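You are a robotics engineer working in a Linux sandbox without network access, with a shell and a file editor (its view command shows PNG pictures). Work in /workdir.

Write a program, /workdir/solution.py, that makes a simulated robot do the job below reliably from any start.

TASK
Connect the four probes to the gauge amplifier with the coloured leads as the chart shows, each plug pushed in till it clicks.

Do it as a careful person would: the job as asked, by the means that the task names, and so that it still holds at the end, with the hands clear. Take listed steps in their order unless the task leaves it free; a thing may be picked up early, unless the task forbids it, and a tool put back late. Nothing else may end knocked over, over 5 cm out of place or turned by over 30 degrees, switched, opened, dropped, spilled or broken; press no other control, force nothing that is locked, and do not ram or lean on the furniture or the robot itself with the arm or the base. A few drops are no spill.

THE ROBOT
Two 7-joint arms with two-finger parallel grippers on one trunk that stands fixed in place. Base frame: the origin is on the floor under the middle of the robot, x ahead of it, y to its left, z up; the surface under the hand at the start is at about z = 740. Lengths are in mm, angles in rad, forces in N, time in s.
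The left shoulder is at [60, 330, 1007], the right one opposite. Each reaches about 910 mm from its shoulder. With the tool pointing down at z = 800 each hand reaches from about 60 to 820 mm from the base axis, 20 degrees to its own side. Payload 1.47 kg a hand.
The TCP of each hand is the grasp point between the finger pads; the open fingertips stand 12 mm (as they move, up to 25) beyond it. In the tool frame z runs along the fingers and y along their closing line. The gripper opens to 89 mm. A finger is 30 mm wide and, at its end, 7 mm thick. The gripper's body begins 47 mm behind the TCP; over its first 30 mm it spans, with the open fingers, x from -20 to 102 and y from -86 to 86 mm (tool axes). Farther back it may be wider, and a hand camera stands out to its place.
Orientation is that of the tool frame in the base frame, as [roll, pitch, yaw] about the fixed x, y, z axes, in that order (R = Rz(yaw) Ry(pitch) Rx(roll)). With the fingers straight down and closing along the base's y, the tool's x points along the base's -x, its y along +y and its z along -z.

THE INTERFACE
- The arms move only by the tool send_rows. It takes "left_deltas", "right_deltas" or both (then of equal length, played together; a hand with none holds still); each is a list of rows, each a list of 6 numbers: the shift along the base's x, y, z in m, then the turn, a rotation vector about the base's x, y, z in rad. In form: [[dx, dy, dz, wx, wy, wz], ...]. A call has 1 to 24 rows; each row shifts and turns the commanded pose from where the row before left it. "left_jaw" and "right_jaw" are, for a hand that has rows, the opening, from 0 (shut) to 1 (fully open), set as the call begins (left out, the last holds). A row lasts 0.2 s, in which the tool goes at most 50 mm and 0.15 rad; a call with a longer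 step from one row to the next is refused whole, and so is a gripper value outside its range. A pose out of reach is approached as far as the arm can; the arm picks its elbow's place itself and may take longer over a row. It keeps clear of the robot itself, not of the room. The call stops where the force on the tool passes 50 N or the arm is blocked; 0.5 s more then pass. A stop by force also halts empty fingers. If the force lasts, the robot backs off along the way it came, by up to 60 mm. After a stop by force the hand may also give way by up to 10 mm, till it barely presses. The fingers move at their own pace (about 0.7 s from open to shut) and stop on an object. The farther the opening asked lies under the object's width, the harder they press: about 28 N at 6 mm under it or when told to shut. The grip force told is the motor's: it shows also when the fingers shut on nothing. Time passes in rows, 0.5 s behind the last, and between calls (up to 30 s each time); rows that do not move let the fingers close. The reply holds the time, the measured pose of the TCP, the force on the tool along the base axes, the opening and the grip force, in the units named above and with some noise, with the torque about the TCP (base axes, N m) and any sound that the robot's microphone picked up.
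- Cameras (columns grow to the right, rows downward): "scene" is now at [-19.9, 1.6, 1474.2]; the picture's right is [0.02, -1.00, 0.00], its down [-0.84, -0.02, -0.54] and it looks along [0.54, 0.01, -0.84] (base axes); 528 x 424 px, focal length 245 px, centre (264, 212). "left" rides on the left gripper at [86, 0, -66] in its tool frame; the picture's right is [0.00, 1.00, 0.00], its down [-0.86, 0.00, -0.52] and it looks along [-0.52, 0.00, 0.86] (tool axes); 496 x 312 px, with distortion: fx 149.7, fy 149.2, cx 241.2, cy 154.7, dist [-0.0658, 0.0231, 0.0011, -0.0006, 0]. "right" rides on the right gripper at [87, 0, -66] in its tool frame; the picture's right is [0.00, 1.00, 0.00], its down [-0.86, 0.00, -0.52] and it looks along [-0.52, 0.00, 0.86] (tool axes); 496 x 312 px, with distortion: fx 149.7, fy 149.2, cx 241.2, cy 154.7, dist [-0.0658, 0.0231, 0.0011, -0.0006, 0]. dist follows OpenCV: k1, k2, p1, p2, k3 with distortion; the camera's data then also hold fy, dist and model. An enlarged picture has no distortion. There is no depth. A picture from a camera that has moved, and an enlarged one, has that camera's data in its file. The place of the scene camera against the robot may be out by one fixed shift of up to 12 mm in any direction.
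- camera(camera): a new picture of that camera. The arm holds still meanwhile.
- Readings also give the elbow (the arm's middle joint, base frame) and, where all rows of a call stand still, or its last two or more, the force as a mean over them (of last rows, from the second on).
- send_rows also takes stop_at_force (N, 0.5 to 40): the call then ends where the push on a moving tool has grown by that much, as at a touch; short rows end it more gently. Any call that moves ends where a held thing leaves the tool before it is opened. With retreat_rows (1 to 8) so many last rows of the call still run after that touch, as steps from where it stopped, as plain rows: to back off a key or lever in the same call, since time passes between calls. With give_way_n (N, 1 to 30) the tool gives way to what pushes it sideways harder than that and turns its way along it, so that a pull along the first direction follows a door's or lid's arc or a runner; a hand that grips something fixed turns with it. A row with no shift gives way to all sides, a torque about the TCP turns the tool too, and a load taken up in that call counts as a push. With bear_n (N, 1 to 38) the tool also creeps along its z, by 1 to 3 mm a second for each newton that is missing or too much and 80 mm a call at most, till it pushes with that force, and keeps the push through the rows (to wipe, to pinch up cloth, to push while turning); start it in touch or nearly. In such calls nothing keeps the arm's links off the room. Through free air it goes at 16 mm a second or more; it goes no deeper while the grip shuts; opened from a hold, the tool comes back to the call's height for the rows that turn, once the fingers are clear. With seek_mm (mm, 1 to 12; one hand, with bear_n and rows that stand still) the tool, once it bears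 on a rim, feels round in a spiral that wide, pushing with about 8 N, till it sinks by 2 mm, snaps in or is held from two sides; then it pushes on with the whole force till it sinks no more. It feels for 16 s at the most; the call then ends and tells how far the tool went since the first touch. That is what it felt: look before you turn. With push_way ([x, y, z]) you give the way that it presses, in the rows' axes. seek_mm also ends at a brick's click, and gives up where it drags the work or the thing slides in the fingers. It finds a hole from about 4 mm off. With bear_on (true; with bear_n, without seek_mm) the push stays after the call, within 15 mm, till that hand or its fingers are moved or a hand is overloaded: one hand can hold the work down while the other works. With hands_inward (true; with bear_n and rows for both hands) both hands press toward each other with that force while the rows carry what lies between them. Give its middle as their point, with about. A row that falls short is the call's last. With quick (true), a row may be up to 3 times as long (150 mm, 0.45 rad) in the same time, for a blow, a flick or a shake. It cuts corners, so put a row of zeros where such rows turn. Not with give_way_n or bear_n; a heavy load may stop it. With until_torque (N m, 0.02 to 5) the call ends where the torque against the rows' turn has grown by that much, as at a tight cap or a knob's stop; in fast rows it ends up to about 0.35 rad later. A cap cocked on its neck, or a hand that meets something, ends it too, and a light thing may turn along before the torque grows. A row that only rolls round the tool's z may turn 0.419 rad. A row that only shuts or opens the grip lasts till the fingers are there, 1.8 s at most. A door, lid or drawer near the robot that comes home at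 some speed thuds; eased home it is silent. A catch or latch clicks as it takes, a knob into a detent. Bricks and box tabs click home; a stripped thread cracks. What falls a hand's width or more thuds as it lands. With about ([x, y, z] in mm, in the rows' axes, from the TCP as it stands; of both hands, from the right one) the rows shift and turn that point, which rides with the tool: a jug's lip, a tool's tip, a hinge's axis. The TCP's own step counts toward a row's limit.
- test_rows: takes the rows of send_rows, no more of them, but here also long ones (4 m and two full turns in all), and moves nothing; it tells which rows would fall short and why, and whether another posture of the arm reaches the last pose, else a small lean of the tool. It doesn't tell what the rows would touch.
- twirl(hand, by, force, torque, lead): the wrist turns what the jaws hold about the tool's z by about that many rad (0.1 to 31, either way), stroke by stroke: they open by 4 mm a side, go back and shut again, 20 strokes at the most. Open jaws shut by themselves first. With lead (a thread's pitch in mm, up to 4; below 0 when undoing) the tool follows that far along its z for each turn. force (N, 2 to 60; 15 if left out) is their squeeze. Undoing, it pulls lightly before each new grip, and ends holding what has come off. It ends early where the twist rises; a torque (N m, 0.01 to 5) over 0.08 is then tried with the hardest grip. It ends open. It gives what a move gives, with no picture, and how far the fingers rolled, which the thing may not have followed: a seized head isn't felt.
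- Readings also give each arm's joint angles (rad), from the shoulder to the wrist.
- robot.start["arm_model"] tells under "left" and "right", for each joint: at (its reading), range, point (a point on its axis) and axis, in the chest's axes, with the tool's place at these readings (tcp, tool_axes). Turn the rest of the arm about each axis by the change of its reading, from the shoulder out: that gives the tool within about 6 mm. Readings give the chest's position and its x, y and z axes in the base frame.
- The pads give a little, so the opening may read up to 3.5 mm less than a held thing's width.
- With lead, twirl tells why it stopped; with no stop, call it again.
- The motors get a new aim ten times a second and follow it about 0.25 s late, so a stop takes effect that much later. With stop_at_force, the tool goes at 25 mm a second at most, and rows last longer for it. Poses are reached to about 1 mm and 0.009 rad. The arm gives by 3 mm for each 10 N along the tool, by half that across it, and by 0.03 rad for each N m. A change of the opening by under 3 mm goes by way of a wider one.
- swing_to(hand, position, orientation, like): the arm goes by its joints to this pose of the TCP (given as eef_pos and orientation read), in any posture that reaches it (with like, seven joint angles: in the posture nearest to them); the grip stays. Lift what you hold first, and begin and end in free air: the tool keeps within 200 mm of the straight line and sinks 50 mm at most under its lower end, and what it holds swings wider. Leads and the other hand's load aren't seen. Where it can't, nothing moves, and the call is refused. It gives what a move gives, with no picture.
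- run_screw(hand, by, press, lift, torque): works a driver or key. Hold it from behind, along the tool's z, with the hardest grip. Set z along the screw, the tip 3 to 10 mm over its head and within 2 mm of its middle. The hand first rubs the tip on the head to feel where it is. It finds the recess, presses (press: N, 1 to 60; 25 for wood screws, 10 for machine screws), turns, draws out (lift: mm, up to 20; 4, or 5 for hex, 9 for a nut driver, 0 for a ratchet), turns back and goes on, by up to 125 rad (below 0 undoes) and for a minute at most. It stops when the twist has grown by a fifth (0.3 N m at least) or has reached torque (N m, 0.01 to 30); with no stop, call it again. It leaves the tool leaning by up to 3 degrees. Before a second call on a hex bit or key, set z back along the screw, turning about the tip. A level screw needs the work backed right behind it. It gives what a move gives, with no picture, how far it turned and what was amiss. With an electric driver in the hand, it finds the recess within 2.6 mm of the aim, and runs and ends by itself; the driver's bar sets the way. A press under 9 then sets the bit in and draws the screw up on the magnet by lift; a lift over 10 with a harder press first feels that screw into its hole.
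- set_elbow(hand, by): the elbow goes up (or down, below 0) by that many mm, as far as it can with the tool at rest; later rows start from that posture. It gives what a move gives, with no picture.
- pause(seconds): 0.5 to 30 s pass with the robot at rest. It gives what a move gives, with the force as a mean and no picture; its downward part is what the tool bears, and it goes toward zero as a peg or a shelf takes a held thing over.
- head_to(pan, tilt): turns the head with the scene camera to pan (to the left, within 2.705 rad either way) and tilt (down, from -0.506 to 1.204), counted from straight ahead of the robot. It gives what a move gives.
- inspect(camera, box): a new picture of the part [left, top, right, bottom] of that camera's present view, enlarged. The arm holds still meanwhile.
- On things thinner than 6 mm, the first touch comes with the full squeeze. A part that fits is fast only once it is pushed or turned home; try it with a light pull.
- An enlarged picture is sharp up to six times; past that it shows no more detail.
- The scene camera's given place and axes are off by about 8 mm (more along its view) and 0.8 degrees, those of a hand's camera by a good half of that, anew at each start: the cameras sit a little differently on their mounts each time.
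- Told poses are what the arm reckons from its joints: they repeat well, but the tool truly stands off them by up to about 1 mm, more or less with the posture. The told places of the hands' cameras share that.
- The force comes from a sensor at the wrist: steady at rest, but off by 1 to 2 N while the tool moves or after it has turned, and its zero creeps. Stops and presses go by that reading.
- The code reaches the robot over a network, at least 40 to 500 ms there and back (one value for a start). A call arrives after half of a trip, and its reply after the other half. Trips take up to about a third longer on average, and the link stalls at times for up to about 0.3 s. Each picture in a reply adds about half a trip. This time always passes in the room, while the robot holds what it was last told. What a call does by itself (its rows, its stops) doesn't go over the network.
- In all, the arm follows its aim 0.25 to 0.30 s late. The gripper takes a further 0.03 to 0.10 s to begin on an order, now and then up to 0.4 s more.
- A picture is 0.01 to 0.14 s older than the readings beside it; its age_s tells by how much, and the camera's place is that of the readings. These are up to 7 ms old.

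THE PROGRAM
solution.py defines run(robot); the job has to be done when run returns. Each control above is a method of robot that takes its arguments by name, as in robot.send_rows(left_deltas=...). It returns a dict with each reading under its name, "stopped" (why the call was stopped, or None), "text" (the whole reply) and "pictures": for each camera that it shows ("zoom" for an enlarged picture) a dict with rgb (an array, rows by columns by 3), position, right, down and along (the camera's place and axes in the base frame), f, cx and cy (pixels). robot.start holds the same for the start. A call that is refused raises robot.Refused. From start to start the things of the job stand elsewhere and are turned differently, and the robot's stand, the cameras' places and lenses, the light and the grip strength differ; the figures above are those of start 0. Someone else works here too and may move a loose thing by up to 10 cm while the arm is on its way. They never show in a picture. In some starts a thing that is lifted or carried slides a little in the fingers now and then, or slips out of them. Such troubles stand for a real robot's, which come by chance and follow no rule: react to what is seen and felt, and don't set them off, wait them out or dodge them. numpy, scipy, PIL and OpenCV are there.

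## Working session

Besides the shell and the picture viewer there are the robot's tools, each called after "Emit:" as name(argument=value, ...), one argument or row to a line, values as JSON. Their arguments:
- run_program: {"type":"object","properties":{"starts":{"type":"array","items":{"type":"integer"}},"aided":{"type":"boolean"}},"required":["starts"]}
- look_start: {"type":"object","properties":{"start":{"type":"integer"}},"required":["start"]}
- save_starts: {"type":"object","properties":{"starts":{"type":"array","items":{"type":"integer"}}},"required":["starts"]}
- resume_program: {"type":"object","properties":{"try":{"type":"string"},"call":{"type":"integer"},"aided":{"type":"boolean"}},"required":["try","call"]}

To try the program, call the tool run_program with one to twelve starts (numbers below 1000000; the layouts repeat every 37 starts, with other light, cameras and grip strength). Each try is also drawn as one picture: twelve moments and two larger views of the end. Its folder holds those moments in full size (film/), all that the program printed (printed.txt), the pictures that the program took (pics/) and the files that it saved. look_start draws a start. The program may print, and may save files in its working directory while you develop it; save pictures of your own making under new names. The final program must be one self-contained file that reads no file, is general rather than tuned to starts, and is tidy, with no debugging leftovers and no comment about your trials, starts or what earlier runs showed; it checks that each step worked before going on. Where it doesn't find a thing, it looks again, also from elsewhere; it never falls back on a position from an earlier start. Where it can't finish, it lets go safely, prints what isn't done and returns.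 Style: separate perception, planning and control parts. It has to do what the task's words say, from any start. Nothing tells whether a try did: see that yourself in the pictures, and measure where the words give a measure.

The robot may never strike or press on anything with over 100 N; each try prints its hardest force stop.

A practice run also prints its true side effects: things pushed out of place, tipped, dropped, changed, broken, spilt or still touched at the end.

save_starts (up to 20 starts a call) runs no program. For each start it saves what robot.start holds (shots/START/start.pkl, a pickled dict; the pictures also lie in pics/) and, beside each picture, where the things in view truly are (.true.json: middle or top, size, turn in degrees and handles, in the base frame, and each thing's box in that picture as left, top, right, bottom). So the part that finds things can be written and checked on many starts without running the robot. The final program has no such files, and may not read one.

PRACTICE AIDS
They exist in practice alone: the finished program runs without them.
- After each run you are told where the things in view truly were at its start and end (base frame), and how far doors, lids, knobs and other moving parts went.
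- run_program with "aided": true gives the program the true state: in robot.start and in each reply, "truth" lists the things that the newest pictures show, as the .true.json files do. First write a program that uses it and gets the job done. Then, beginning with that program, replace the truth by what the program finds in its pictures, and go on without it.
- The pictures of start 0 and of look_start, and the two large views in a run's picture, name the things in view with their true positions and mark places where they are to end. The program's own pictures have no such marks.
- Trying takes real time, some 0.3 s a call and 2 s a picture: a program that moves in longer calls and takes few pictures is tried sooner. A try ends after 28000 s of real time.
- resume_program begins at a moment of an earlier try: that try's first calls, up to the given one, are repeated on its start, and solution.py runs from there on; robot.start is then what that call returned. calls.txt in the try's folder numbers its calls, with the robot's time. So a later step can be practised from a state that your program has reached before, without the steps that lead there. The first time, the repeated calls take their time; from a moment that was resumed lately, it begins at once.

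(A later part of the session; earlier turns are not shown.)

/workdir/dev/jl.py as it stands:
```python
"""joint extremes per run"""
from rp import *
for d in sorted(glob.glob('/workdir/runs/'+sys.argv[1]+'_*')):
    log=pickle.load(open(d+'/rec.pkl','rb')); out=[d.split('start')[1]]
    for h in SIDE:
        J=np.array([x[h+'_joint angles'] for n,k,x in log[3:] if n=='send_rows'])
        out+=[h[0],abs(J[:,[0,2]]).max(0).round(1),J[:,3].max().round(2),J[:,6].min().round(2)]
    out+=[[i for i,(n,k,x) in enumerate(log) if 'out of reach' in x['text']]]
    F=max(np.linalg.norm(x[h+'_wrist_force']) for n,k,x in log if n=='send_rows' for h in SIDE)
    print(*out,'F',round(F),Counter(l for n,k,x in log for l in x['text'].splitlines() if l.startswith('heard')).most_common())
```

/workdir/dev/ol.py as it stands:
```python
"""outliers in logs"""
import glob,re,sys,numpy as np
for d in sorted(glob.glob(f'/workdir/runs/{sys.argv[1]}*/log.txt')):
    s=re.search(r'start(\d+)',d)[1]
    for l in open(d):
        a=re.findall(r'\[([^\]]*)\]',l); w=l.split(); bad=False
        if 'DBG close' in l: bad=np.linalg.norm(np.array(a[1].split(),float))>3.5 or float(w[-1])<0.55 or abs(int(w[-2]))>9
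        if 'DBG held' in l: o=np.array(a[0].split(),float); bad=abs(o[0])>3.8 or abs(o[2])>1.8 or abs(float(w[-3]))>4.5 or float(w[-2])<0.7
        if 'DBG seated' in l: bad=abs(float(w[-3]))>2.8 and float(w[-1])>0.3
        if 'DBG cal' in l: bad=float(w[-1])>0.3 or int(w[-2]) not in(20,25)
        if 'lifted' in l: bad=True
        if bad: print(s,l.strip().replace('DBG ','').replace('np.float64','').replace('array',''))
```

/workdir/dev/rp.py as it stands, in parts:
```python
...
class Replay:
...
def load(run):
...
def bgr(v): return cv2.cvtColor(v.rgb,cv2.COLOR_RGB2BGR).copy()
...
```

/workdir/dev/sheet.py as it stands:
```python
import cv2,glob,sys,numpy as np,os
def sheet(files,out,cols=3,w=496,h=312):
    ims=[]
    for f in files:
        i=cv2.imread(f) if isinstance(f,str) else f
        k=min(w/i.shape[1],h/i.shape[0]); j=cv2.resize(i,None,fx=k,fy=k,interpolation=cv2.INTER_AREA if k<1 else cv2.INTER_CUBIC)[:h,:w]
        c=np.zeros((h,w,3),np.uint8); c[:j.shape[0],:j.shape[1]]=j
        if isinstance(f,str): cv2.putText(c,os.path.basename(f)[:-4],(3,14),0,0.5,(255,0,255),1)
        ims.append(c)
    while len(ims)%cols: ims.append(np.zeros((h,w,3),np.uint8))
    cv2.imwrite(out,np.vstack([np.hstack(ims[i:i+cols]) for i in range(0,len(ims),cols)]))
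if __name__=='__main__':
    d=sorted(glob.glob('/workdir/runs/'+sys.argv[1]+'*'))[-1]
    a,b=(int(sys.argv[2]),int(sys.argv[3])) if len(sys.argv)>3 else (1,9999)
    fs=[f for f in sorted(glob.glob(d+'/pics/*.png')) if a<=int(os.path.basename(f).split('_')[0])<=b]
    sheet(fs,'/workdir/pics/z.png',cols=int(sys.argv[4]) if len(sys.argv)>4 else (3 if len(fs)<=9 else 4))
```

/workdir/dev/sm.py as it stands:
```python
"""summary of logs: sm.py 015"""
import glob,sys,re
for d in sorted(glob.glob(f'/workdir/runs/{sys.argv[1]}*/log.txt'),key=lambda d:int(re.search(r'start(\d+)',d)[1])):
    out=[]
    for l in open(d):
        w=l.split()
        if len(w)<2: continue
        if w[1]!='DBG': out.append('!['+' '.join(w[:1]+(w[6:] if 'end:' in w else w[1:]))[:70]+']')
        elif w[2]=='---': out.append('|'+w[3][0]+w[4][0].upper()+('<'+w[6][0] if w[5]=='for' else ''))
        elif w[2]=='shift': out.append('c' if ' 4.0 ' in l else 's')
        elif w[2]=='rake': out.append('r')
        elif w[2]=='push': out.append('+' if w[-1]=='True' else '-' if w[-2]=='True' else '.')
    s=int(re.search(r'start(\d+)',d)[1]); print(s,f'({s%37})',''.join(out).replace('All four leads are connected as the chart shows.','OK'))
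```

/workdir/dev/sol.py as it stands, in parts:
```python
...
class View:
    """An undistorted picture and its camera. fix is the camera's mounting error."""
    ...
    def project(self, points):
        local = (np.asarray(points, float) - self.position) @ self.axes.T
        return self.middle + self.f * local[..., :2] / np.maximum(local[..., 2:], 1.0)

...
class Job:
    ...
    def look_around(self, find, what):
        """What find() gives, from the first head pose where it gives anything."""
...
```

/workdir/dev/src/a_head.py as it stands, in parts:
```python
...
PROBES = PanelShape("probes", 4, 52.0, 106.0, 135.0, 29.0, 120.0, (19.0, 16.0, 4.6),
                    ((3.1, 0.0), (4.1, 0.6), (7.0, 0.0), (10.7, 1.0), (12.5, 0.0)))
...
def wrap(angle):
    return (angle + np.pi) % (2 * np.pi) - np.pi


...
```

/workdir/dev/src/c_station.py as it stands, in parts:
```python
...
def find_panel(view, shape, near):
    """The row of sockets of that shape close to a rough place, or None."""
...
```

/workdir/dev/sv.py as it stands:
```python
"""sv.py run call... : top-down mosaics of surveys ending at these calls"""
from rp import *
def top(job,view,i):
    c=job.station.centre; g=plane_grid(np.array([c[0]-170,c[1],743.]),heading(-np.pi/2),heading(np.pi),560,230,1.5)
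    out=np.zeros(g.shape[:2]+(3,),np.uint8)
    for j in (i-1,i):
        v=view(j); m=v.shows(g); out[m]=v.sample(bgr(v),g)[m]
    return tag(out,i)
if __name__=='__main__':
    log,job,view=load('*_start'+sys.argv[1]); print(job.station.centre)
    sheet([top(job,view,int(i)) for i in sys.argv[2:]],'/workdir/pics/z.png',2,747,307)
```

Emit:
run_program(
  starts=[96,97,99,100,101,102,104,105,106,107,108,79],
)

```text
start 96: the program ran to its end; ended at 326 s after 164 calls; force stops 0; side effects: none; picture: runs/018_start96/film.png
truly, at the start (base frame, mm): red lead middle [378.0, -140.0, 742.0]; red plug middle [371.0, 147.0, 747.0], turned -177.0 degrees; red plug middle [423.0, -421.0, 747.0], turned 14.0 degrees; yellow lead middle [289.0, -93.0, 742.0]; yellow plug middle [301.0, 192.0, 747.0], turned 2.0 degrees; yellow plug middle [276.0, -379.0, 747.0], turned 2.0 degrees; blue lead middle [428.0, -48.0, 743.0]; blue plug middle [435.0, 228.0, 747.0], turned 178.0 degrees; blue plug middle [420.0, -324.0, 747.0], turned -1.0 degrees; green lead middle [326.0, 25.0, 742.0]; green plug middle [302.0, 303.0, 747.0], turned 162.0 degrees; green plug middle [350.0, -251.0, 747.0], turned 8.0 degrees; wiring chart middle [763.0, -54.0, 908.0], turned -91.0 degrees
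truly, at the end (base frame, mm): red lead middle [389.0, -19.0, 774.0]; red plug middle [491.0, 168.0, 846.0], turned -89.0 degrees; red plug middle [491.0, -210.0, 792.0], turned 91.0 degrees; yellow lead middle [357.0, 13.0, 777.0]; yellow plug middle [491.0, 116.0, 846.0], turned -83.0 degrees; yellow plug middle [491.0, -118.0, 791.0], turned -99.0 degrees; blue lead middle [393.0, -112.0, 772.0]; blue plug middle [490.0, 64.0, 845.0], turned 71.0 degrees; blue plug middle [491.0, -302.0, 792.0], turned -91.0 degrees; green lead middle [362.0, -58.0, 776.0]; green plug middle [491.0, 12.0, 846.0], turned -92.0 degrees; green plug middle [491.0, -164.0, 792.0], turned 96.0 degrees; rest post middle [435.0, 760.0, 778.0], turned -90.0 degrees; data tag middle [360.0, 760.0, 757.0], turned -90.0 degrees; clamp sleeve middle [510.0, 760.0, 801.0], turned -90.0 degrees
164 All four leads are connected as the chart shows.

start 97: the program ran to its end; ended at 487 s after 288 calls; force stops 0; side effects: none; picture: runs/018_start97/film.png
truly, at the start (base frame, mm): red lead middle [407.0, 92.0, 742.0]; red plug middle [445.0, 376.0, 747.0], turned 172.0 degrees; red plug middle [373.0, -191.0, 747.0], turned -6.0 degrees; yellow lead middle [331.0, 72.0, 742.0]; yellow plug middle [355.0, 357.0, 747.0], turned -1.0 degrees; yellow plug middle [307.0, -213.0, 747.0], turned -1.0 degrees; blue lead middle [468.0, 88.0, 742.0]; blue plug middle [504.0, 363.0, 747.0], turned 172.0 degrees; blue plug middle [433.0, -186.0, 747.0], turned -4.0 degrees; green lead middle [445.0, -70.0, 749.0]; green plug middle [454.0, 208.0, 747.0], turned -179.0 degrees; green plug middle [416.0, -344.0, 747.0], turned -9.0 degrees; wiring chart middle [761.0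, 52.0, 908.0], turned -88.0 degrees
truly, at the end (base frame, mm): red lead middle [380.0, 29.0, 781.0]; red plug middle [491.0, 218.0, 846.0], turned -19.0 degrees; red plug middle [491.0, -160.0, 792.0], turned -94.0 degrees; yellow lead middle [358.0, 62.0, 777.0]; yellow plug middle [491.0, 166.0, 846.0], turned -82.0 degrees; yellow plug middle [491.0, -68.0, 792.0], turned -91.0 degrees; blue lead middle [392.0, -60.0, 774.0]; blue plug middle [491.0, 114.0, 846.0], turned 83.0 degrees; blue plug middle [491.0, -251.0, 792.0], turned -93.0 degrees; green lead middle [377.0, -36.0, 781.0]; green plug middle [491.0, 62.0, 846.0], turned 90.0 degrees; green plug middle [491.0, -114.0, 793.0], turned 89.0 degrees; rest post middle [435.0, 810.0, 778.0], turned -90.0 degrees; data tag middle [360.0, 810.0, 757.0], turned -90.0 degrees
288 All four leads are connected as the chart shows.

start 99: the program ran to its end; ended at 61 s after 42 calls; force stops 0; side effects: none; picture: runs/018_start99/film.png
truly, at the start (base frame, mm): red lead middle [469.0, -87.0, 742.0]; red plug middle [484.0, 199.0, 747.0], turned 177.0 degrees; red plug middle [458.0, -372.0, 747.0], turned -2.0 degrees; yellow lead middle [419.0, 162.0, 742.0]; yellow plug middle [472.0, 442.0, 747.0], turned -10.0 degrees; yellow plug middle [349.0, -112.0, 747.0], turned -13.0 degrees; blue lead middle [516.0, -22.0, 743.0]; blue plug middle [520.0, 256.0, 747.0], turned 179.0 degrees; blue plug middle [516.0, -300.0, 747.0], turned 0.0 degrees; green lead middle [365.0, 16.0, 746.0]; green plug middle [340.0, 292.0, 747.0], turned -174.0 degrees; green plug middle [404.0, -256.0, 747.0], turned 8.0 degrees; wiring chart middle [815.0, 43.0, 908.0], turned -90.0 degrees
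truly, at the end (base frame, mm): red lead middle [469.0, -87.0, 742.0]; red plug middle [484.0, 199.0, 747.0], turned 177.0 degrees; red plug middle [458.0, -372.0, 747.0], turned -2.0 degrees; yellow lead middle [419.0, 162.0, 742.0]; yellow plug middle [472.0, 442.0, 747.0], turned -10.0 degrees; yellow plug middle [349.0, -112.0, 747.0], turned -13.0 degrees; blue lead middle [516.0, -22.0, 743.0]; blue plug middle [520.0, 256.0, 747.0], turned 179.0 degrees; blue plug middle [516.0, -300.0, 747.0], turned 0.0 degrees; green lead middle [365.0, 16.0, 746.0]; green plug middle [340.0, 292.0, 747.0], turned -174.0 degrees; green plug middle [404.0, -256.0, 747.0], turned 8.0 degrees
42 Not done: the sockets of the probes could not be measured. Still to be plugged in: all leads.

start 100: the program ran to its end; ended at 212 s after 111 calls; force stops 0; side effects: none; picture: runs/018_start100/film.png
truly, at the start (base frame, mm): red lead middle [366.0, 33.0, 743.0]; red plug middle [430.0, 304.0, 747.0], turned -40.0 degrees; red plug middle [353.0, -251.0, 747.0], turned 32.0 degrees; yellow lead middle [282.0, 20.0, 742.0]; yellow plug middle [282.0, 306.0, 747.0], turned 4.0 degrees; yellow plug middle [282.0, -266.0, 747.0], turned 4.0 degrees; blue lead middle [443.0, 75.0, 743.0]; blue plug middle [455.0, 348.0, 747.0], turned 179.0 degrees; blue plug middle [404.0, -196.0, 747.0], turned -5.0 degrees; green lead middle [400.0, 212.0, 742.0]; green plug middle [338.0, 482.0, 747.0], turned -170.0 degrees; green plug middle [464.0, -57.0, 747.0], turned 11.0 degrees; wiring chart middle [764.0, 104.0, 908.0], turned -88.0 degrees
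truly, at the end (base frame, mm): red lead middle [363.0, 33.0, 743.0]; red plug middle [433.0, 302.0, 747.0], turned -40.0 degrees; red plug middle [353.0, -251.0, 747.0], turned 4.0 degrees; yellow lead middle [282.0, 20.0, 742.0]; yellow plug middle [282.0, 306.0, 747.0], turned 4.0 degrees; yellow plug middle [282.0, -266.0, 747.0], turned 4.0 degrees; blue lead middle [393.0, 97.0, 745.0]; blue plug middle [397.0, 376.0, 747.0], turned -175.0 degrees; blue plug middle [398.0, -181.0, 747.0], turned 2.0 degrees; green lead middle [381.0, 209.0, 742.0]; green plug middle [328.0, 481.0, 747.0], turned 100.0 degrees; green plug middle [389.0, -65.0, 747.0], turned 0.0 degrees
111 Not done: the left arm stopped short. Still to be plugged in: the red lead at the probes, the yellow lead at the probes, the green lead at the probes, the blue lead at the probes, the red lead at

start 101: the program ran to its end; ended at 54 s after 42 calls; force stops 0; side effects: none; picture: runs/018_start101/film.png
truly, at the start (base frame, mm): red lead middle [437.0, -100.0, 742.0]; red plug middle [403.0, 184.0, 747.0], turned -174.0 degrees; red plug middle [474.0, -383.0, 747.0], turned 8.0 degrees; yellow lead middle [376.0, 79.0, 743.0]; yellow plug middle [426.0, 360.0, 747.0], turned -10.0 degrees; yellow plug middle [328.0, -200.0, 747.0], turned 177.0 degrees; blue lead middle [466.0, -28.0, 743.0]; blue plug middle [455.0, 250.0, 747.0], turned -178.0 degrees; blue plug middle [481.0, -305.0, 747.0], turned 4.0 degrees; green lead middle [360.0, 14.0, 743.0]; green plug middle [342.0, 284.0, 747.0], turned 179.0 degrees; green plug middle [371.0, -253.0, 747.0], turned -20.0 degrees; wiring chart middle [819.0, 12.0, 908.0], turned -90.0 degrees
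truly, at the end (base frame, mm): red lead middle [437.0, -100.0, 742.0]; red plug middle [403.0, 184.0, 747.0], turned -174.0 degrees; red plug middle [474.0, -383.0, 747.0], turned 8.0 degrees; yellow lead middle [376.0, 79.0, 743.0]; yellow plug middle [426.0, 360.0, 747.0], turned -10.0 degrees; yellow plug middle [328.0, -200.0, 747.0], turned 177.0 degrees; blue lead middle [466.0, -28.0, 743.0]; blue plug middle [455.0, 250.0, 747.0], turned -178.0 degrees; blue plug middle [481.0, -305.0, 747.0], turned 4.0 degrees; green lead middle [360.0, 14.0, 743.0]; green plug middle [342.0, 284.0, 747.0], turned 179.0 degrees; green plug middle [371.0, -253.0, 747.0], turned -20.0 degrees; data tag middle [410.0, 810.0, 757.0], turned -90.0 degrees
42 Not done: the sockets of the probes could not be measured. Still to be plugged in: all leads.

start 102: the program ran to its end; ended at 292 s after 181 calls; force stops 0; side effects: none; picture: runs/018_start102/film.png
truly, at the start (base frame, mm): red lead middle [430.0, -177.0, 743.0]; red plug middle [372.0, 99.0, 747.0], turned -173.0 degrees; red plug middle [479.0, -454.0, 747.0], turned 1.0 degrees; yellow lead middle [264.0, 0.0, 742.0]; yellow plug middle [286.0, 285.0, 747.0], turned -1.0 degrees; yellow plug middle [243.0, -285.0, 747.0], turned 0.0 degrees; blue lead middle [392.0, -63.0, 745.0]; blue plug middle [400.0, 214.0, 747.0], turned -2.0 degrees; blue plug middle [402.0, -339.0, 747.0], turned -175.0 degrees; green lead middle [420.0, -128.0, 742.0]; green plug middle [445.0, 144.0, 747.0], turned 16.0 degrees; green plug middle [441.0, -402.0, 747.0], turned 10.0 degrees; wiring chart middle [763.0, -222.0, 908.0], turned -92.0 degrees
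truly, at the end (base frame, mm): red lead middle [388.0, -77.0, 778.0]; red plug middle [491.0, 118.0, 846.0], turned -88.0 degrees; red plug middle [491.0, -260.0, 791.0], turned 97.0 degrees; yellow lead middle [358.0, -35.0, 778.0]; yellow plug middle [491.0, 66.0, 846.0], turned -94.0 degrees; yellow plug middle [491.0, -168.0, 792.0], turned -89.0 degrees; blue lead middle [389.0, -162.0, 776.0]; blue plug middle [491.0, 14.0, 845.0], turned -81.0 degrees; blue plug middle [491.0, -352.0, 791.0], turned -111.0 degrees; green lead middle [376.0, -86.0, 774.0]; green plug middle [491.0, -38.0, 846.0], turned -89.0 degrees; green plug middle [491.0, -214.0, 792.0], turned 31.0 degrees; rest post middle [435.0, 710.0, 778.0], turned -90.0 degrees; data tag middle [360.0, 710.0, 757.0], turned -90.0 degrees; clamp sleeve middle [510.0, 710.0, 801.0], turned -90.0 degrees; rest post middle [435.0, 780.0, 778.0], turned -90.0 degrees
181 All four leads are connected as the chart shows.

start 104: the program ran to its end; ended at 648 s after 374 calls; force stops 0; side effects: none; picture: runs/018_start104/film.png
truly, at the start (base frame, mm): red lead middle [435.0, 81.0, 744.0]; red plug middle [417.0, 365.0, 747.0], turned 5.0 degrees; red plug middle [443.0, -201.0, 747.0], turned -179.0 degrees; yellow lead middle [250.0, -12.0, 742.0]; yellow plug middle [244.0, 273.0, 747.0], turned 5.0 degrees; yellow plug middle [257.0, -298.0, 747.0], turned 5.0 degrees; blue lead middle [439.0, 15.0, 744.0]; blue plug middle [439.0, 289.0, 747.0], turned -169.0 degrees; blue plug middle [428.0, -256.0, 747.0], turned 10.0 degrees; green lead middle [360.0, 47.0, 742.0]; green plug middle [374.0, 325.0, 747.0], turned 162.0 degrees; green plug middle [348.0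, -230.0, 747.0], turned 1.0 degrees; wiring chart middle [761.0, 6.0, 908.0], turned -89.0 degrees
truly, at the end (base frame, mm): red lead middle [341.0, -37.0, 752.0]; red plug middle [371.0, 216.0, 747.0], turned -13.0 degrees; red plug middle [491.0, -160.0, 792.0], turned 86.0 degrees; yellow lead middle [360.0, 56.0, 772.0]; yellow plug middle [490.0, 166.0, 845.0], turned -77.0 degrees; yellow plug middle [491.0, -68.0, 792.0], turned 36.0 degrees; blue lead middle [364.0, -54.0, 752.0]; blue plug middle [384.0, 203.0, 747.0], turned -40.0 degrees; blue plug middle [491.0, -252.0, 792.0], turned 85.0 degrees; green lead middle [360.0, -10.0, 777.0]; green plug middle [491.0, 62.0, 846.0], turned -11.0 degrees; green plug middle [490.0, -114.0, 793.0], turned -88.0 degrees; rest post middle [435.0, 810.0, 778.0], turned -90.0 degrees; data tag middle [360.0, 810.0, 757.0], turned -90.0 degrees
374 Not done: no loose plug is in sight that can be handled. Still to be plugged in: the red lead at the probes, the blue lead at the probes.

start 105: the program ran to its end; ended at 354 s after 190 calls; force stops 0; side effects: none; picture: runs/018_start105/film.png
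truly, at the start (base frame, mm): red lead middle [341.0, -69.0, 743.0]; red plug middle [346.0, 216.0, 747.0], turned -175.0 degrees; red plug middle [322.0, -352.0, 747.0], turned 2.0 degrees; yellow lead middle [325.0, -85.0, 742.0]; yellow plug middle [301.0, 198.0, 747.0], turned 11.0 degrees; yellow plug middle [364.0, -368.0, 747.0], turned 7.0 degrees; blue lead middle [387.0, 16.0, 743.0]; blue plug middle [383.0, 295.0, 747.0], turned 8.0 degrees; blue plug middle [408.0, -261.0, 747.0], turned 9.0 degrees; green lead middle [402.0, 68.0, 742.0]; green plug middle [344.0, 338.0, 747.0], turned 15.0 degrees; green plug middle [462.0, -201.0, 747.0], turned 14.0 degrees; wiring chart middle [759.0, -10.0, 908.0], turned -90.0 degrees
truly, at the end (base frame, mm): red lead middle [389.0, 32.0, 773.0]; red plug middle [491.0, 218.0, 846.0], turned -86.0 degrees; red plug middle [491.0, -160.0, 792.0], turned 84.0 degrees; yellow lead middle [359.0, 48.0, 777.0]; yellow plug middle [491.0, 166.0, 846.0], turned -83.0 degrees; yellow plug middle [491.0, -68.0, 792.0], turned 91.0 degrees; blue lead middle [394.0, -61.0, 774.0]; blue plug middle [491.0, 114.0, 846.0], turned 55.0 degrees; blue plug middle [491.0, -252.0, 792.0], turned -88.0 degrees; green lead middle [364.0, -2.0, 777.0]; green plug middle [491.0, 62.0, 846.0], turned -90.0 degrees; green plug middle [491.0, -114.0, 792.0], turned 78.0 degrees; rest post middle [435.0, 810.0, 778.0], turned -90.0 degrees
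190 All four leads are connected as the chart shows.

start 106: the program ran to its end; ended at 335 s after 165 calls; force stops 0; side effects: none; picture: runs/018_start106/film.png
truly, at the start (base frame, mm): red lead middle [494.0, -78.0, 742.0]; red plug middle [479.0, 208.0, 747.0], turned -177.0 degrees; red plug middle [514.0, -362.0, 747.0], turned 4.0 degrees; yellow lead middle [390.0, 61.0, 742.0]; yellow plug middle [432.0, 342.0, 747.0], turned 3.0 degrees; yellow plug middle [351.0, -221.0, 747.0], turned -5.0 degrees; blue lead middle [521.0, 16.0, 743.0]; blue plug middle [520.0, 293.0, 747.0], turned 180.0 degrees; blue plug middle [525.0, -262.0, 747.0], turned 0.0 degrees; green lead middle [422.0, 9.0, 743.0]; green plug middle [390.0, 285.0, 747.0], turned 2.0 degrees; green plug middle [456.0, -266.0, 747.0], turned 56.0 degrees
truly, at the end (base frame, mm): red lead middle [490.0, 30.0, 773.0]; red plug middle [591.0, 218.0, 846.0], turned -89.0 degrees; red plug middle [591.0, -160.0, 792.0], turned -2.0 degrees; yellow lead middle [457.0, 63.0, 779.0]; yellow plug middle [591.0, 166.0, 846.0], turned 163.0 degrees; yellow plug middle [591.0, -68.0, 792.0], turned -87.0 degrees; blue lead middle [493.0, -64.0, 774.0]; blue plug middle [591.0, 114.0, 846.0], turned -89.0 degrees; blue plug middle [591.0, -252.0, 792.0], turned 89.0 degrees; green lead middle [462.0, -9.0, 776.0]; green plug middle [591.0, 62.0, 846.0], turned -92.0 degrees; green plug middle [591.0, -114.0, 792.0], turned -84.0 degrees
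165 All four leads are connected as the chart shows.

start 107: the program ran to its end; ended at 308 s after 192 calls; force stops 0; side effects: none; picture: runs/018_start107/film.png
truly, at the start (base frame, mm): red lead middle [351.0, 170.0, 742.0]; red plug middle [347.0, 456.0, 747.0], turned -180.0 degrees; red plug middle [359.0, -115.0, 747.0], turned 2.0 degrees; yellow lead middle [264.0, 110.0, 742.0]; yellow plug middle [274.0, 396.0, 747.0], turned 2.0 degrees; yellow plug middle [255.0, -175.0, 747.0], turned 2.0 degrees; blue lead middle [414.0, 52.0, 743.0]; blue plug middle [462.0, 326.0, 747.0], turned 170.0 degrees; blue plug middle [371.0, -222.0, 747.0], turned -9.0 degrees; green lead middle [312.0, 42.0, 742.0]; green plug middle [332.0, 320.0, 747.0], turned 153.0 degrees; green plug middle [294.0, -234.0, 747.0], turned 0.0 degrees; wiring chart middle [761.0, 63.0, 908.0], turned -92.0 degrees
truly, at the end (base frame, mm): red lead middle [384.0, 135.0, 774.0]; red plug middle [491.0, 318.0, 846.0], turned -88.0 degrees; red plug middle [491.0, -60.0, 792.0], turned 90.0 degrees; yellow lead middle [358.0, 164.0, 777.0]; yellow plug middle [491.0, 266.0, 846.0], turned -70.0 degrees; yellow plug middle [491.0, 32.0, 792.0], turned -89.0 degrees; blue lead middle [395.0, 40.0, 772.0]; blue plug middle [490.0, 214.0, 845.0], turned 74.0 degrees; blue plug middle [490.0, -152.0, 792.0], turned -90.0 degrees; green lead middle [380.0, 109.0, 777.0]; green plug middle [491.0, 162.0, 846.0], turned 84.0 degrees; green plug middle [491.0, -14.0, 792.0], turned -89.0 degrees
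192 All four leads are connected as the chart shows.

start 108: the program ran to its end; ended at 330 s after 188 calls; force stops 0; side effects: none; picture: runs/018_start108/film.png
truly, at the start (base frame, mm): red lead middle [557.0, 113.0, 742.0]; red plug middle [544.0, 400.0, 747.0], turned -177.0 degrees; red plug middle [571.0, -172.0, 747.0], turned 4.0 degrees; yellow lead middle [364.0, -35.0, 742.0]; yellow plug middle [332.0, 249.0, 747.0], turned 10.0 degrees; yellow plug middle [395.0, -319.0, 747.0], turned 10.0 degrees; blue lead middle [510.0, -70.0, 743.0]; blue plug middle [479.0, 204.0, 747.0], turned -159.0 degrees; blue plug middle [500.0, -346.0, 747.0], turned -3.0 degrees; green lead middle [431.0, -64.0, 742.0]; green plug middle [413.0, 214.0, 747.0], turned 168.0 degrees; green plug middle [451.0, -340.0, 747.0], turned 7.0 degrees
truly, at the end (base frame, mm): red lead middle [490.0, 40.0, 771.0]; red plug middle [591.0, 218.0, 846.0], turned -18.0 degrees; red plug middle [591.0, -160.0, 792.0], turned -91.0 degrees; yellow lead middle [457.0, 62.0, 778.0]; yellow plug middle [591.0, 166.0, 846.0], turned -130.0 degrees; yellow plug middle [591.0, -68.0, 791.0], turned -97.0 degrees; blue lead middle [492.0, -65.0, 774.0]; blue plug middle [591.0, 114.0, 846.0], turned 10.0 degrees; blue plug middle [591.0, -252.0, 792.0], turned -94.0 degrees; green lead middle [461.0, -11.0, 776.0]; green plug middle [591.0, 62.0, 846.0], turned 97.0 degrees; green plug middle [590.0, -114.0, 792.0], turned 94.0 degrees
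188 All four leads are connected as the chart shows.

start 79: the program ran to its end; ended at 336 s after 192 calls; force stops 0; side effects: none; picture: runs/018_start79/film.png
truly, at the start (base frame, mm): red lead middle [495.0, 204.0, 742.0]; red plug middle [564.0, 482.0, 747.0], turned 165.0 degrees; red plug middle [425.0, -72.0, 747.0], turned -14.0 degrees; yellow lead middle [319.0, 192.0, 742.0]; yellow plug middle [320.0, 478.0, 747.0], turned 4.0 degrees; yellow plug middle [319.0, -94.0, 747.0], turned 4.0 degrees; blue lead middle [450.0, 153.0, 744.0]; blue plug middle [435.0, 428.0, 747.0], turned 177.0 degrees; blue plug middle [469.0, -123.0, 747.0], turned 3.0 degrees; green lead middle [418.0, 144.0, 742.0]; green plug middle [492.0, 409.0, 747.0], turned 163.0 degrees; green plug middle [359.0, -126.0, 747.0], turned -13.0 degrees; data tag middle [410.0, 910.0, 757.0], turned -90.0 degrees; rest post middle [485.0, 910.0, 778.0], turned -90.0 degrees; clamp sleeve middle [560.0, 910.0, 801.0], turned -90.0 degrees
truly, at the end (base frame, mm): red lead middle [455.0, 156.0, 770.0]; red plug middle [541.0, 318.0, 846.0], turned 88.0 degrees; red plug middle [541.0, -60.0, 791.0], turned -96.0 degrees; yellow lead middle [407.0, 156.0, 777.0]; yellow plug middle [541.0, 266.0, 846.0], turned -88.0 degrees; yellow plug middle [541.0, 32.0, 792.0], turned 97.0 degrees; blue lead middle [464.0, 34.0, 770.0]; blue plug middle [541.0, 214.0, 846.0], turned 92.0 degrees; blue plug middle [541.0, -152.0, 792.0], turned -91.0 degrees; green lead middle [455.0, 44.0, 778.0]; green plug middle [541.0, 162.0, 846.0], turned 43.0 degrees; green plug middle [541.0, -14.0, 792.0], turned -88.0 degrees
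192 All four leads are connected as the chart shows.
```

```bash
cd /workdir; sed -i 's/\[:70\]/[:44]/' dev/sm.py; python3 dev/sm.py 018 | sed 's/something is under the fingers./under/g; s/All four leads.*/OK]/'; cat runs/018_start99/log.txt runs/018_start101/log.txt; grep -v seated runs/018_start100/log.txt | tail -22 | cut -c1-150; grep -c posture runs/018*/log.txt | cut -d: -f2 | xargs; cd dev; python3 jl.py 018
```

```text
79 (5) |gL+|bL+|rLs|rL+|rRs|bR+|rR+|gR+|yR+|yL+![192 OK]
96 (22) |gR+|rR+|bL+|bR+|rL+|gL+|yL+|yR+![164 OK]
97 (23) |gLr|bLr|gLs|bLs|bL+|rLc|rL+|yL+|yR+|gL+|bR<rs|rRs![195 under]|rRs![207 the fingers closed to 16 mm, not 14 mm.]|rRs![220 the fingers closed to 17 mm, not 14 mm.]|gR+|bR+|rRs|rR+![288 OK]
99 (25) ![42 Not done: the sockets of the probes could]
100 (26) |gRr|bLc|bLc![64 under]|bLc![76 under]|bLc![88 under]|bLr![111 Not done: the left arm stopped short. St]
101 (27) ![42 Not done: the sockets of the probes could]
102 (28) |gLc|gR+|gL+|bR+|rR+|bL+|rL+|yL+|yR+![181 OK]
104 (30) |rRc|bRs|bLs![65 under]|bLs![76 under]|bLs![88 under]|rLs![99 under]|rLs![110 under]|rLs![122 under]|gL+|gRs|bR+|gR+|rR+|yR+|yL+|bLs![243 under]|rLs![255 under]|bLs![266 under]|rLc![278 under]|bLc|rLs![304 under]|bLs![315 under]|rLs![326 under]|bLs![337 under]|rLs![349 under]![374 Not done: no loose plug is in sight that]
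105 (31) |gRc|bL+|bRs|bR+|gR+|gL+|rR+|yR+|rL+|yL+![190 OK]
106 (32) |gR+|gL+|bR+|bL+|rR+|rL+|yL+|yR+![165 OK]
107 (33) |bLc|bL+|rR+|bR+|gLs|rL+|gL+|gR+|yL+|yR+![192 OK]
108 (34) |rRr|bL+|rRs|rL+|rR+|bR+|gR+|gL+|yL+|yR+![188 OK]
16 DBG cal left [0. 0. 0. 0. 0. 0.] [530.3 184.7 846. ] 0 inf
26 DBG cal left [0. 0. 0. 0. 0. 0.] [530.3 184.7 846. ] 0 inf
36 DBG cal left [0. 0. 0. 0. 0. 0.] [530.3 184.7 846. ] 0 inf
42 Not done: the sockets of the probes could not be measured. Still to be plugged in: all leads.
16 DBG cal left [0. 0. 0. 0. 0. 0.] [524.8 141.  846. ] 0 inf
26 DBG cal left [0. 0. 0. 0. 0. 0.] [524.8 141.  846. ] 0 inf
36 DBG cal left [0. 0. 0. 0. 0. 0.] [524.8 141.  846. ] 0 inf
42 Not done: the sockets of the probes could not be measured. Still to be plugged in: all leads.
35 DBG rake [477. -34. 769.] [-99.   1.  -0.]
44 DBG --- blue left None 8 8 81
46 DBG close [454.4 341.3 747. ] [-0.   1.2  0. ] 0 86 0 0.77
46 DBG shift [-12. -71.  18.] 4.0 [-21.  28.   0.]
52 DBG take [ 0.8 -0.1  0.5] 3.6 [-0.2  0.4  0. ]
59 DBG --- blue left None 8 8 109
61 DBG close [448.9 364.3 747. ] [0.4 0.6 0. ] 0 71 0 0.77
61 DBG shift [-10. -36.  18.] 4.0 [-11.  33.   0.]
64 The blue lead, left end: something is under the fingers.
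71 DBG --- blue left None 8 8 127
73 DBG close [448.3 363.4 747. ] [ 0.1 -0.1  0. ] 0 72 0 0.77
73 DBG shift [-15. -47.  18.] 4.0 [-11.  33.   0.]
76 The blue lead, left end: something is under the fingers.
83 DBG --- blue left None 8 8 147
85 DBG close [448.4 364.  747. ] [0.3 0.5 0. ] 0 71 0 0.77
85 DBG shift [-25. -61.  18.] 4.0 [-11.  33.   0.]
88 The blue lead, left end: something is under the fingers.
95 DBG --- blue left None 8 8 168
97 DBG close [448.1 363.4 747. ] [-0. -0.  0.] 0 72 0 0.76
97 DBG rake [467. 363. 769.] [-89.   0.  -0.]
108 DBG posture left [ 0.248 -0.66  -0.497  2.389 -0.3    1.361 -2.236] [ 349.8  450.6 1020.5]
111 Not done: the left arm stopped short. Still to be plugged in: the red lead at the probes, the yellow lead at the probes, the green lead at the pro
1 0 0 0 0 0 1 1 1 0 1 0
100 l [2.9 3.1] 2.98 -3.08 r [0.9 0.5] 2.5 -2.56 [102, 104] F 2 []
101 l [1.  0.6] 2.69 -2.79 r [0.8 0.8] 2.36 -1.94 [] F 3 []
102 l [0.8 1.2] 3.06 -2.72 r [2.2 2. ] 3.16 -2.97 [] F 18 [('heard: snap', 8)]
104 l [1.5 1.1] 3.16 -2.92 r [2.  1.8] 3.16 -3.0 [] F 17 [('heard: snap', 6)]
105 l [0.8 0.5] 3.09 -2.89 r [1.6 1.2] 2.97 -3.06 [] F 17 [('heard: snap', 8)]
106 l [0.7 0.5] 2.71 -2.85 r [1.8 1.5] 2.73 -3.08 [] F 19 [('heard: snap', 8)]
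107 l [2.3 2.1] 3.06 -2.96 r [2.3 2.3] 2.97 -2.77 [] F 18 [('heard: snap', 8)]
108 l [1.4 0.9] 2.94 -3.06 r [2.7 2.9] 2.74 -2.97 [] F 17 [('heard: snap', 8)]
79 l [2.1 2. ] 2.8 -2.96 r [1. 1.] 2.81 -2.83 [] F 19 [('heard: snap', 8)]
96 l [0.7 0.7] 3.07 -2.79 r [1.9 1.8] 3.09 -3.06 [] F 19 [('heard: snap', 8)]
97 l [2.3 2.6] 3.04 -2.9 r [1.5 1.2] 2.98 -3.07 [] F 15 [('heard: snap', 8)]
99 l [1.8 1.5] 2.71 -2.91 r [0.7 0.8] 2.37 -1.97 [] F 1 []
```

```bash
cd /workdir/dev; cat > t26.py <<'EOF'
from rp import *
ims=[]
for r in ('99','101'):
    log=pickle.load(open(f'/workdir/runs/018_start{r}/rec.pkl','rb'))
    R=Replay(log); job=Job(R); R.i=2
    rough=job.look_around(job.spot_panels,'')[0][0]
    pics=[x['pictures']['zoom'] for n,k,x in log[:29] if n=='inspect' and k['camera']=='left'][:5]
    p=find_panel(View(pics[0]),PROBES,rough.centre)
    print(rough.centre,rough.yaw,p and (p.centre,p.yaw))
    for q in pics[:4]:
        v=View(q); im=bgr(v)
        for s in v.project((p or rough).sockets): cv2.circle(im,tuple(int(x) for x in s),3,(255,0,255),-1)
        ims.append(im)
sheet(ims,'/workdir/pics/z.png',4,400,252)
log=pickle.load(open(f'/workdir/runs/018_start100/rec.pkl','rb'))
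for i,(n,k,x) in enumerate(log):
    if i>78 and n in('send_rows','swing_to') and ('left_deltas' in k or k.get('hand')=='left'): print(i,n[:5],x['left_eef_pos'],round(np.degrees(wrap(x['left_orientation'][2]-np.pi))),np.round(x['left_joint angles'],1),x['stopped'],[l[55:160] for l in x['text'].splitlines() if 'reach' in l])
EOF
python3 t26.py
```

```text
[530.33 184.73 846.  ] 0.0027516048483078002 None
[524.78 141.01 846.  ] 0.008577481111298382 None
79 send_ [349.7, 449.5, 1019.5] 57 [ 0.5 -0.8 -0.7  2.4 -0.4  1.4 -2.1] None []
84 send_ [431.9, 359.5, 831.1] 72 [ 0.7 -0.1 -0.8  2.6 -0.1  0.7 -1.9] None []
86 send_ [423.6, 302.5, 831.6] 58 [ 0.8 -0.1 -0.7  2.6 -0.2  0.7 -1.9] None []
87 send_ [423.9, 302.7, 789.8] 58 [ 0.8  0.  -0.7  2.6  0.   0.5 -2.1] None []
88 send_ [423.8, 302.3, 779.0] 58 [ 0.8  0.1 -0.7  2.6  0.1  0.5 -2.1] stopped in row 7 (left hand): the force on the tool changed by as much as was asked; the commanded pose now lies on the row's line, as far along as the tool got []
89 send_ [423.4, 302.2, 779.0] 58 [ 0.8  0.1 -0.7  2.6  0.1  0.5 -2.1] None []
90 send_ [423.2, 303.1, 819.1] 58 [ 0.8 -0.1 -0.7  2.6 -0.1  0.6 -2. ] None []
91 send_ [350.0, 449.7, 1019.6] 58 [ 0.5 -0.8 -0.7  2.4 -0.4  1.4 -2.1] None []
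96 send_ [432.1, 358.9, 831.6] 72 [ 0.7 -0.1 -0.8  2.6 -0.1  0.7 -1.9] None []
98 send_ [467.6, 363.6, 808.2] 0 [ 1.6 -0.  -1.7  2.8 -0.3 -0.1 -3. ] None []
99 send_ [467.3, 363.9, 772.3] 0 [ 2.9 -0.2 -3.1  2.8 -0.2 -0.3 -3.1] None []
100 send_ [467.6, 364.0, 768.3] 0 [ 2.9 -0.2 -3.1  2.8 -0.3 -0.3 -3.1] stopped in row 8 (left hand): the force on the tool changed by as much as was asked; the commanded pose now lies on the row's line, as far along as the tool got []
101 send_ [467.3, 364.1, 769.4] 0 [ 2.9 -0.2 -3.   2.8 -0.3 -0.3 -3.1] None []
102 send_ [408.9, 363.9, 770.7] 0 [ 2.8 -0.1 -3.   3.  -0.3 -0.3 -3.1] None ['n: row 13 (row 13: joint 3, 7 at its end (1 is at the shoulder); short by 5.0 mm and 0.017 rad)']
103 send_ [415.4, 363.7, 772.5] 0 [ 2.8 -0.1 -3.   3.  -0.3 -0.3 -3.1] None []
104 send_ [413.8, 363.9, 799.0] 0 [ 2.7  0.1 -3.1  2.9 -1.  -0.2 -2.5] None ['n: row 1 (row 1: joint 3 at its end (1 is at the shoulder); short by 7.0 mm and 0.0 rad)']
105 send_ [414.1, 363.8, 798.6] 0 [ 2.7  0.  -3.1  2.9 -1.  -0.2 -2.5] None []
106 send_ [414.5, 364.0, 838.6] 0 [ 1.4  0.4 -1.9  2.7 -1.9 -0.5 -1.5] None []
107 send_ [349.7, 450.9, 1020.8] 57 [ 0.9  0.8 -2.   2.  -2.4 -1.5 -0.2] None []
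108 swing [349.8, 450.6, 1020.5] 57 [ 0.2 -0.7 -0.5  2.4 -0.3  1.4 -2.2] None []
```

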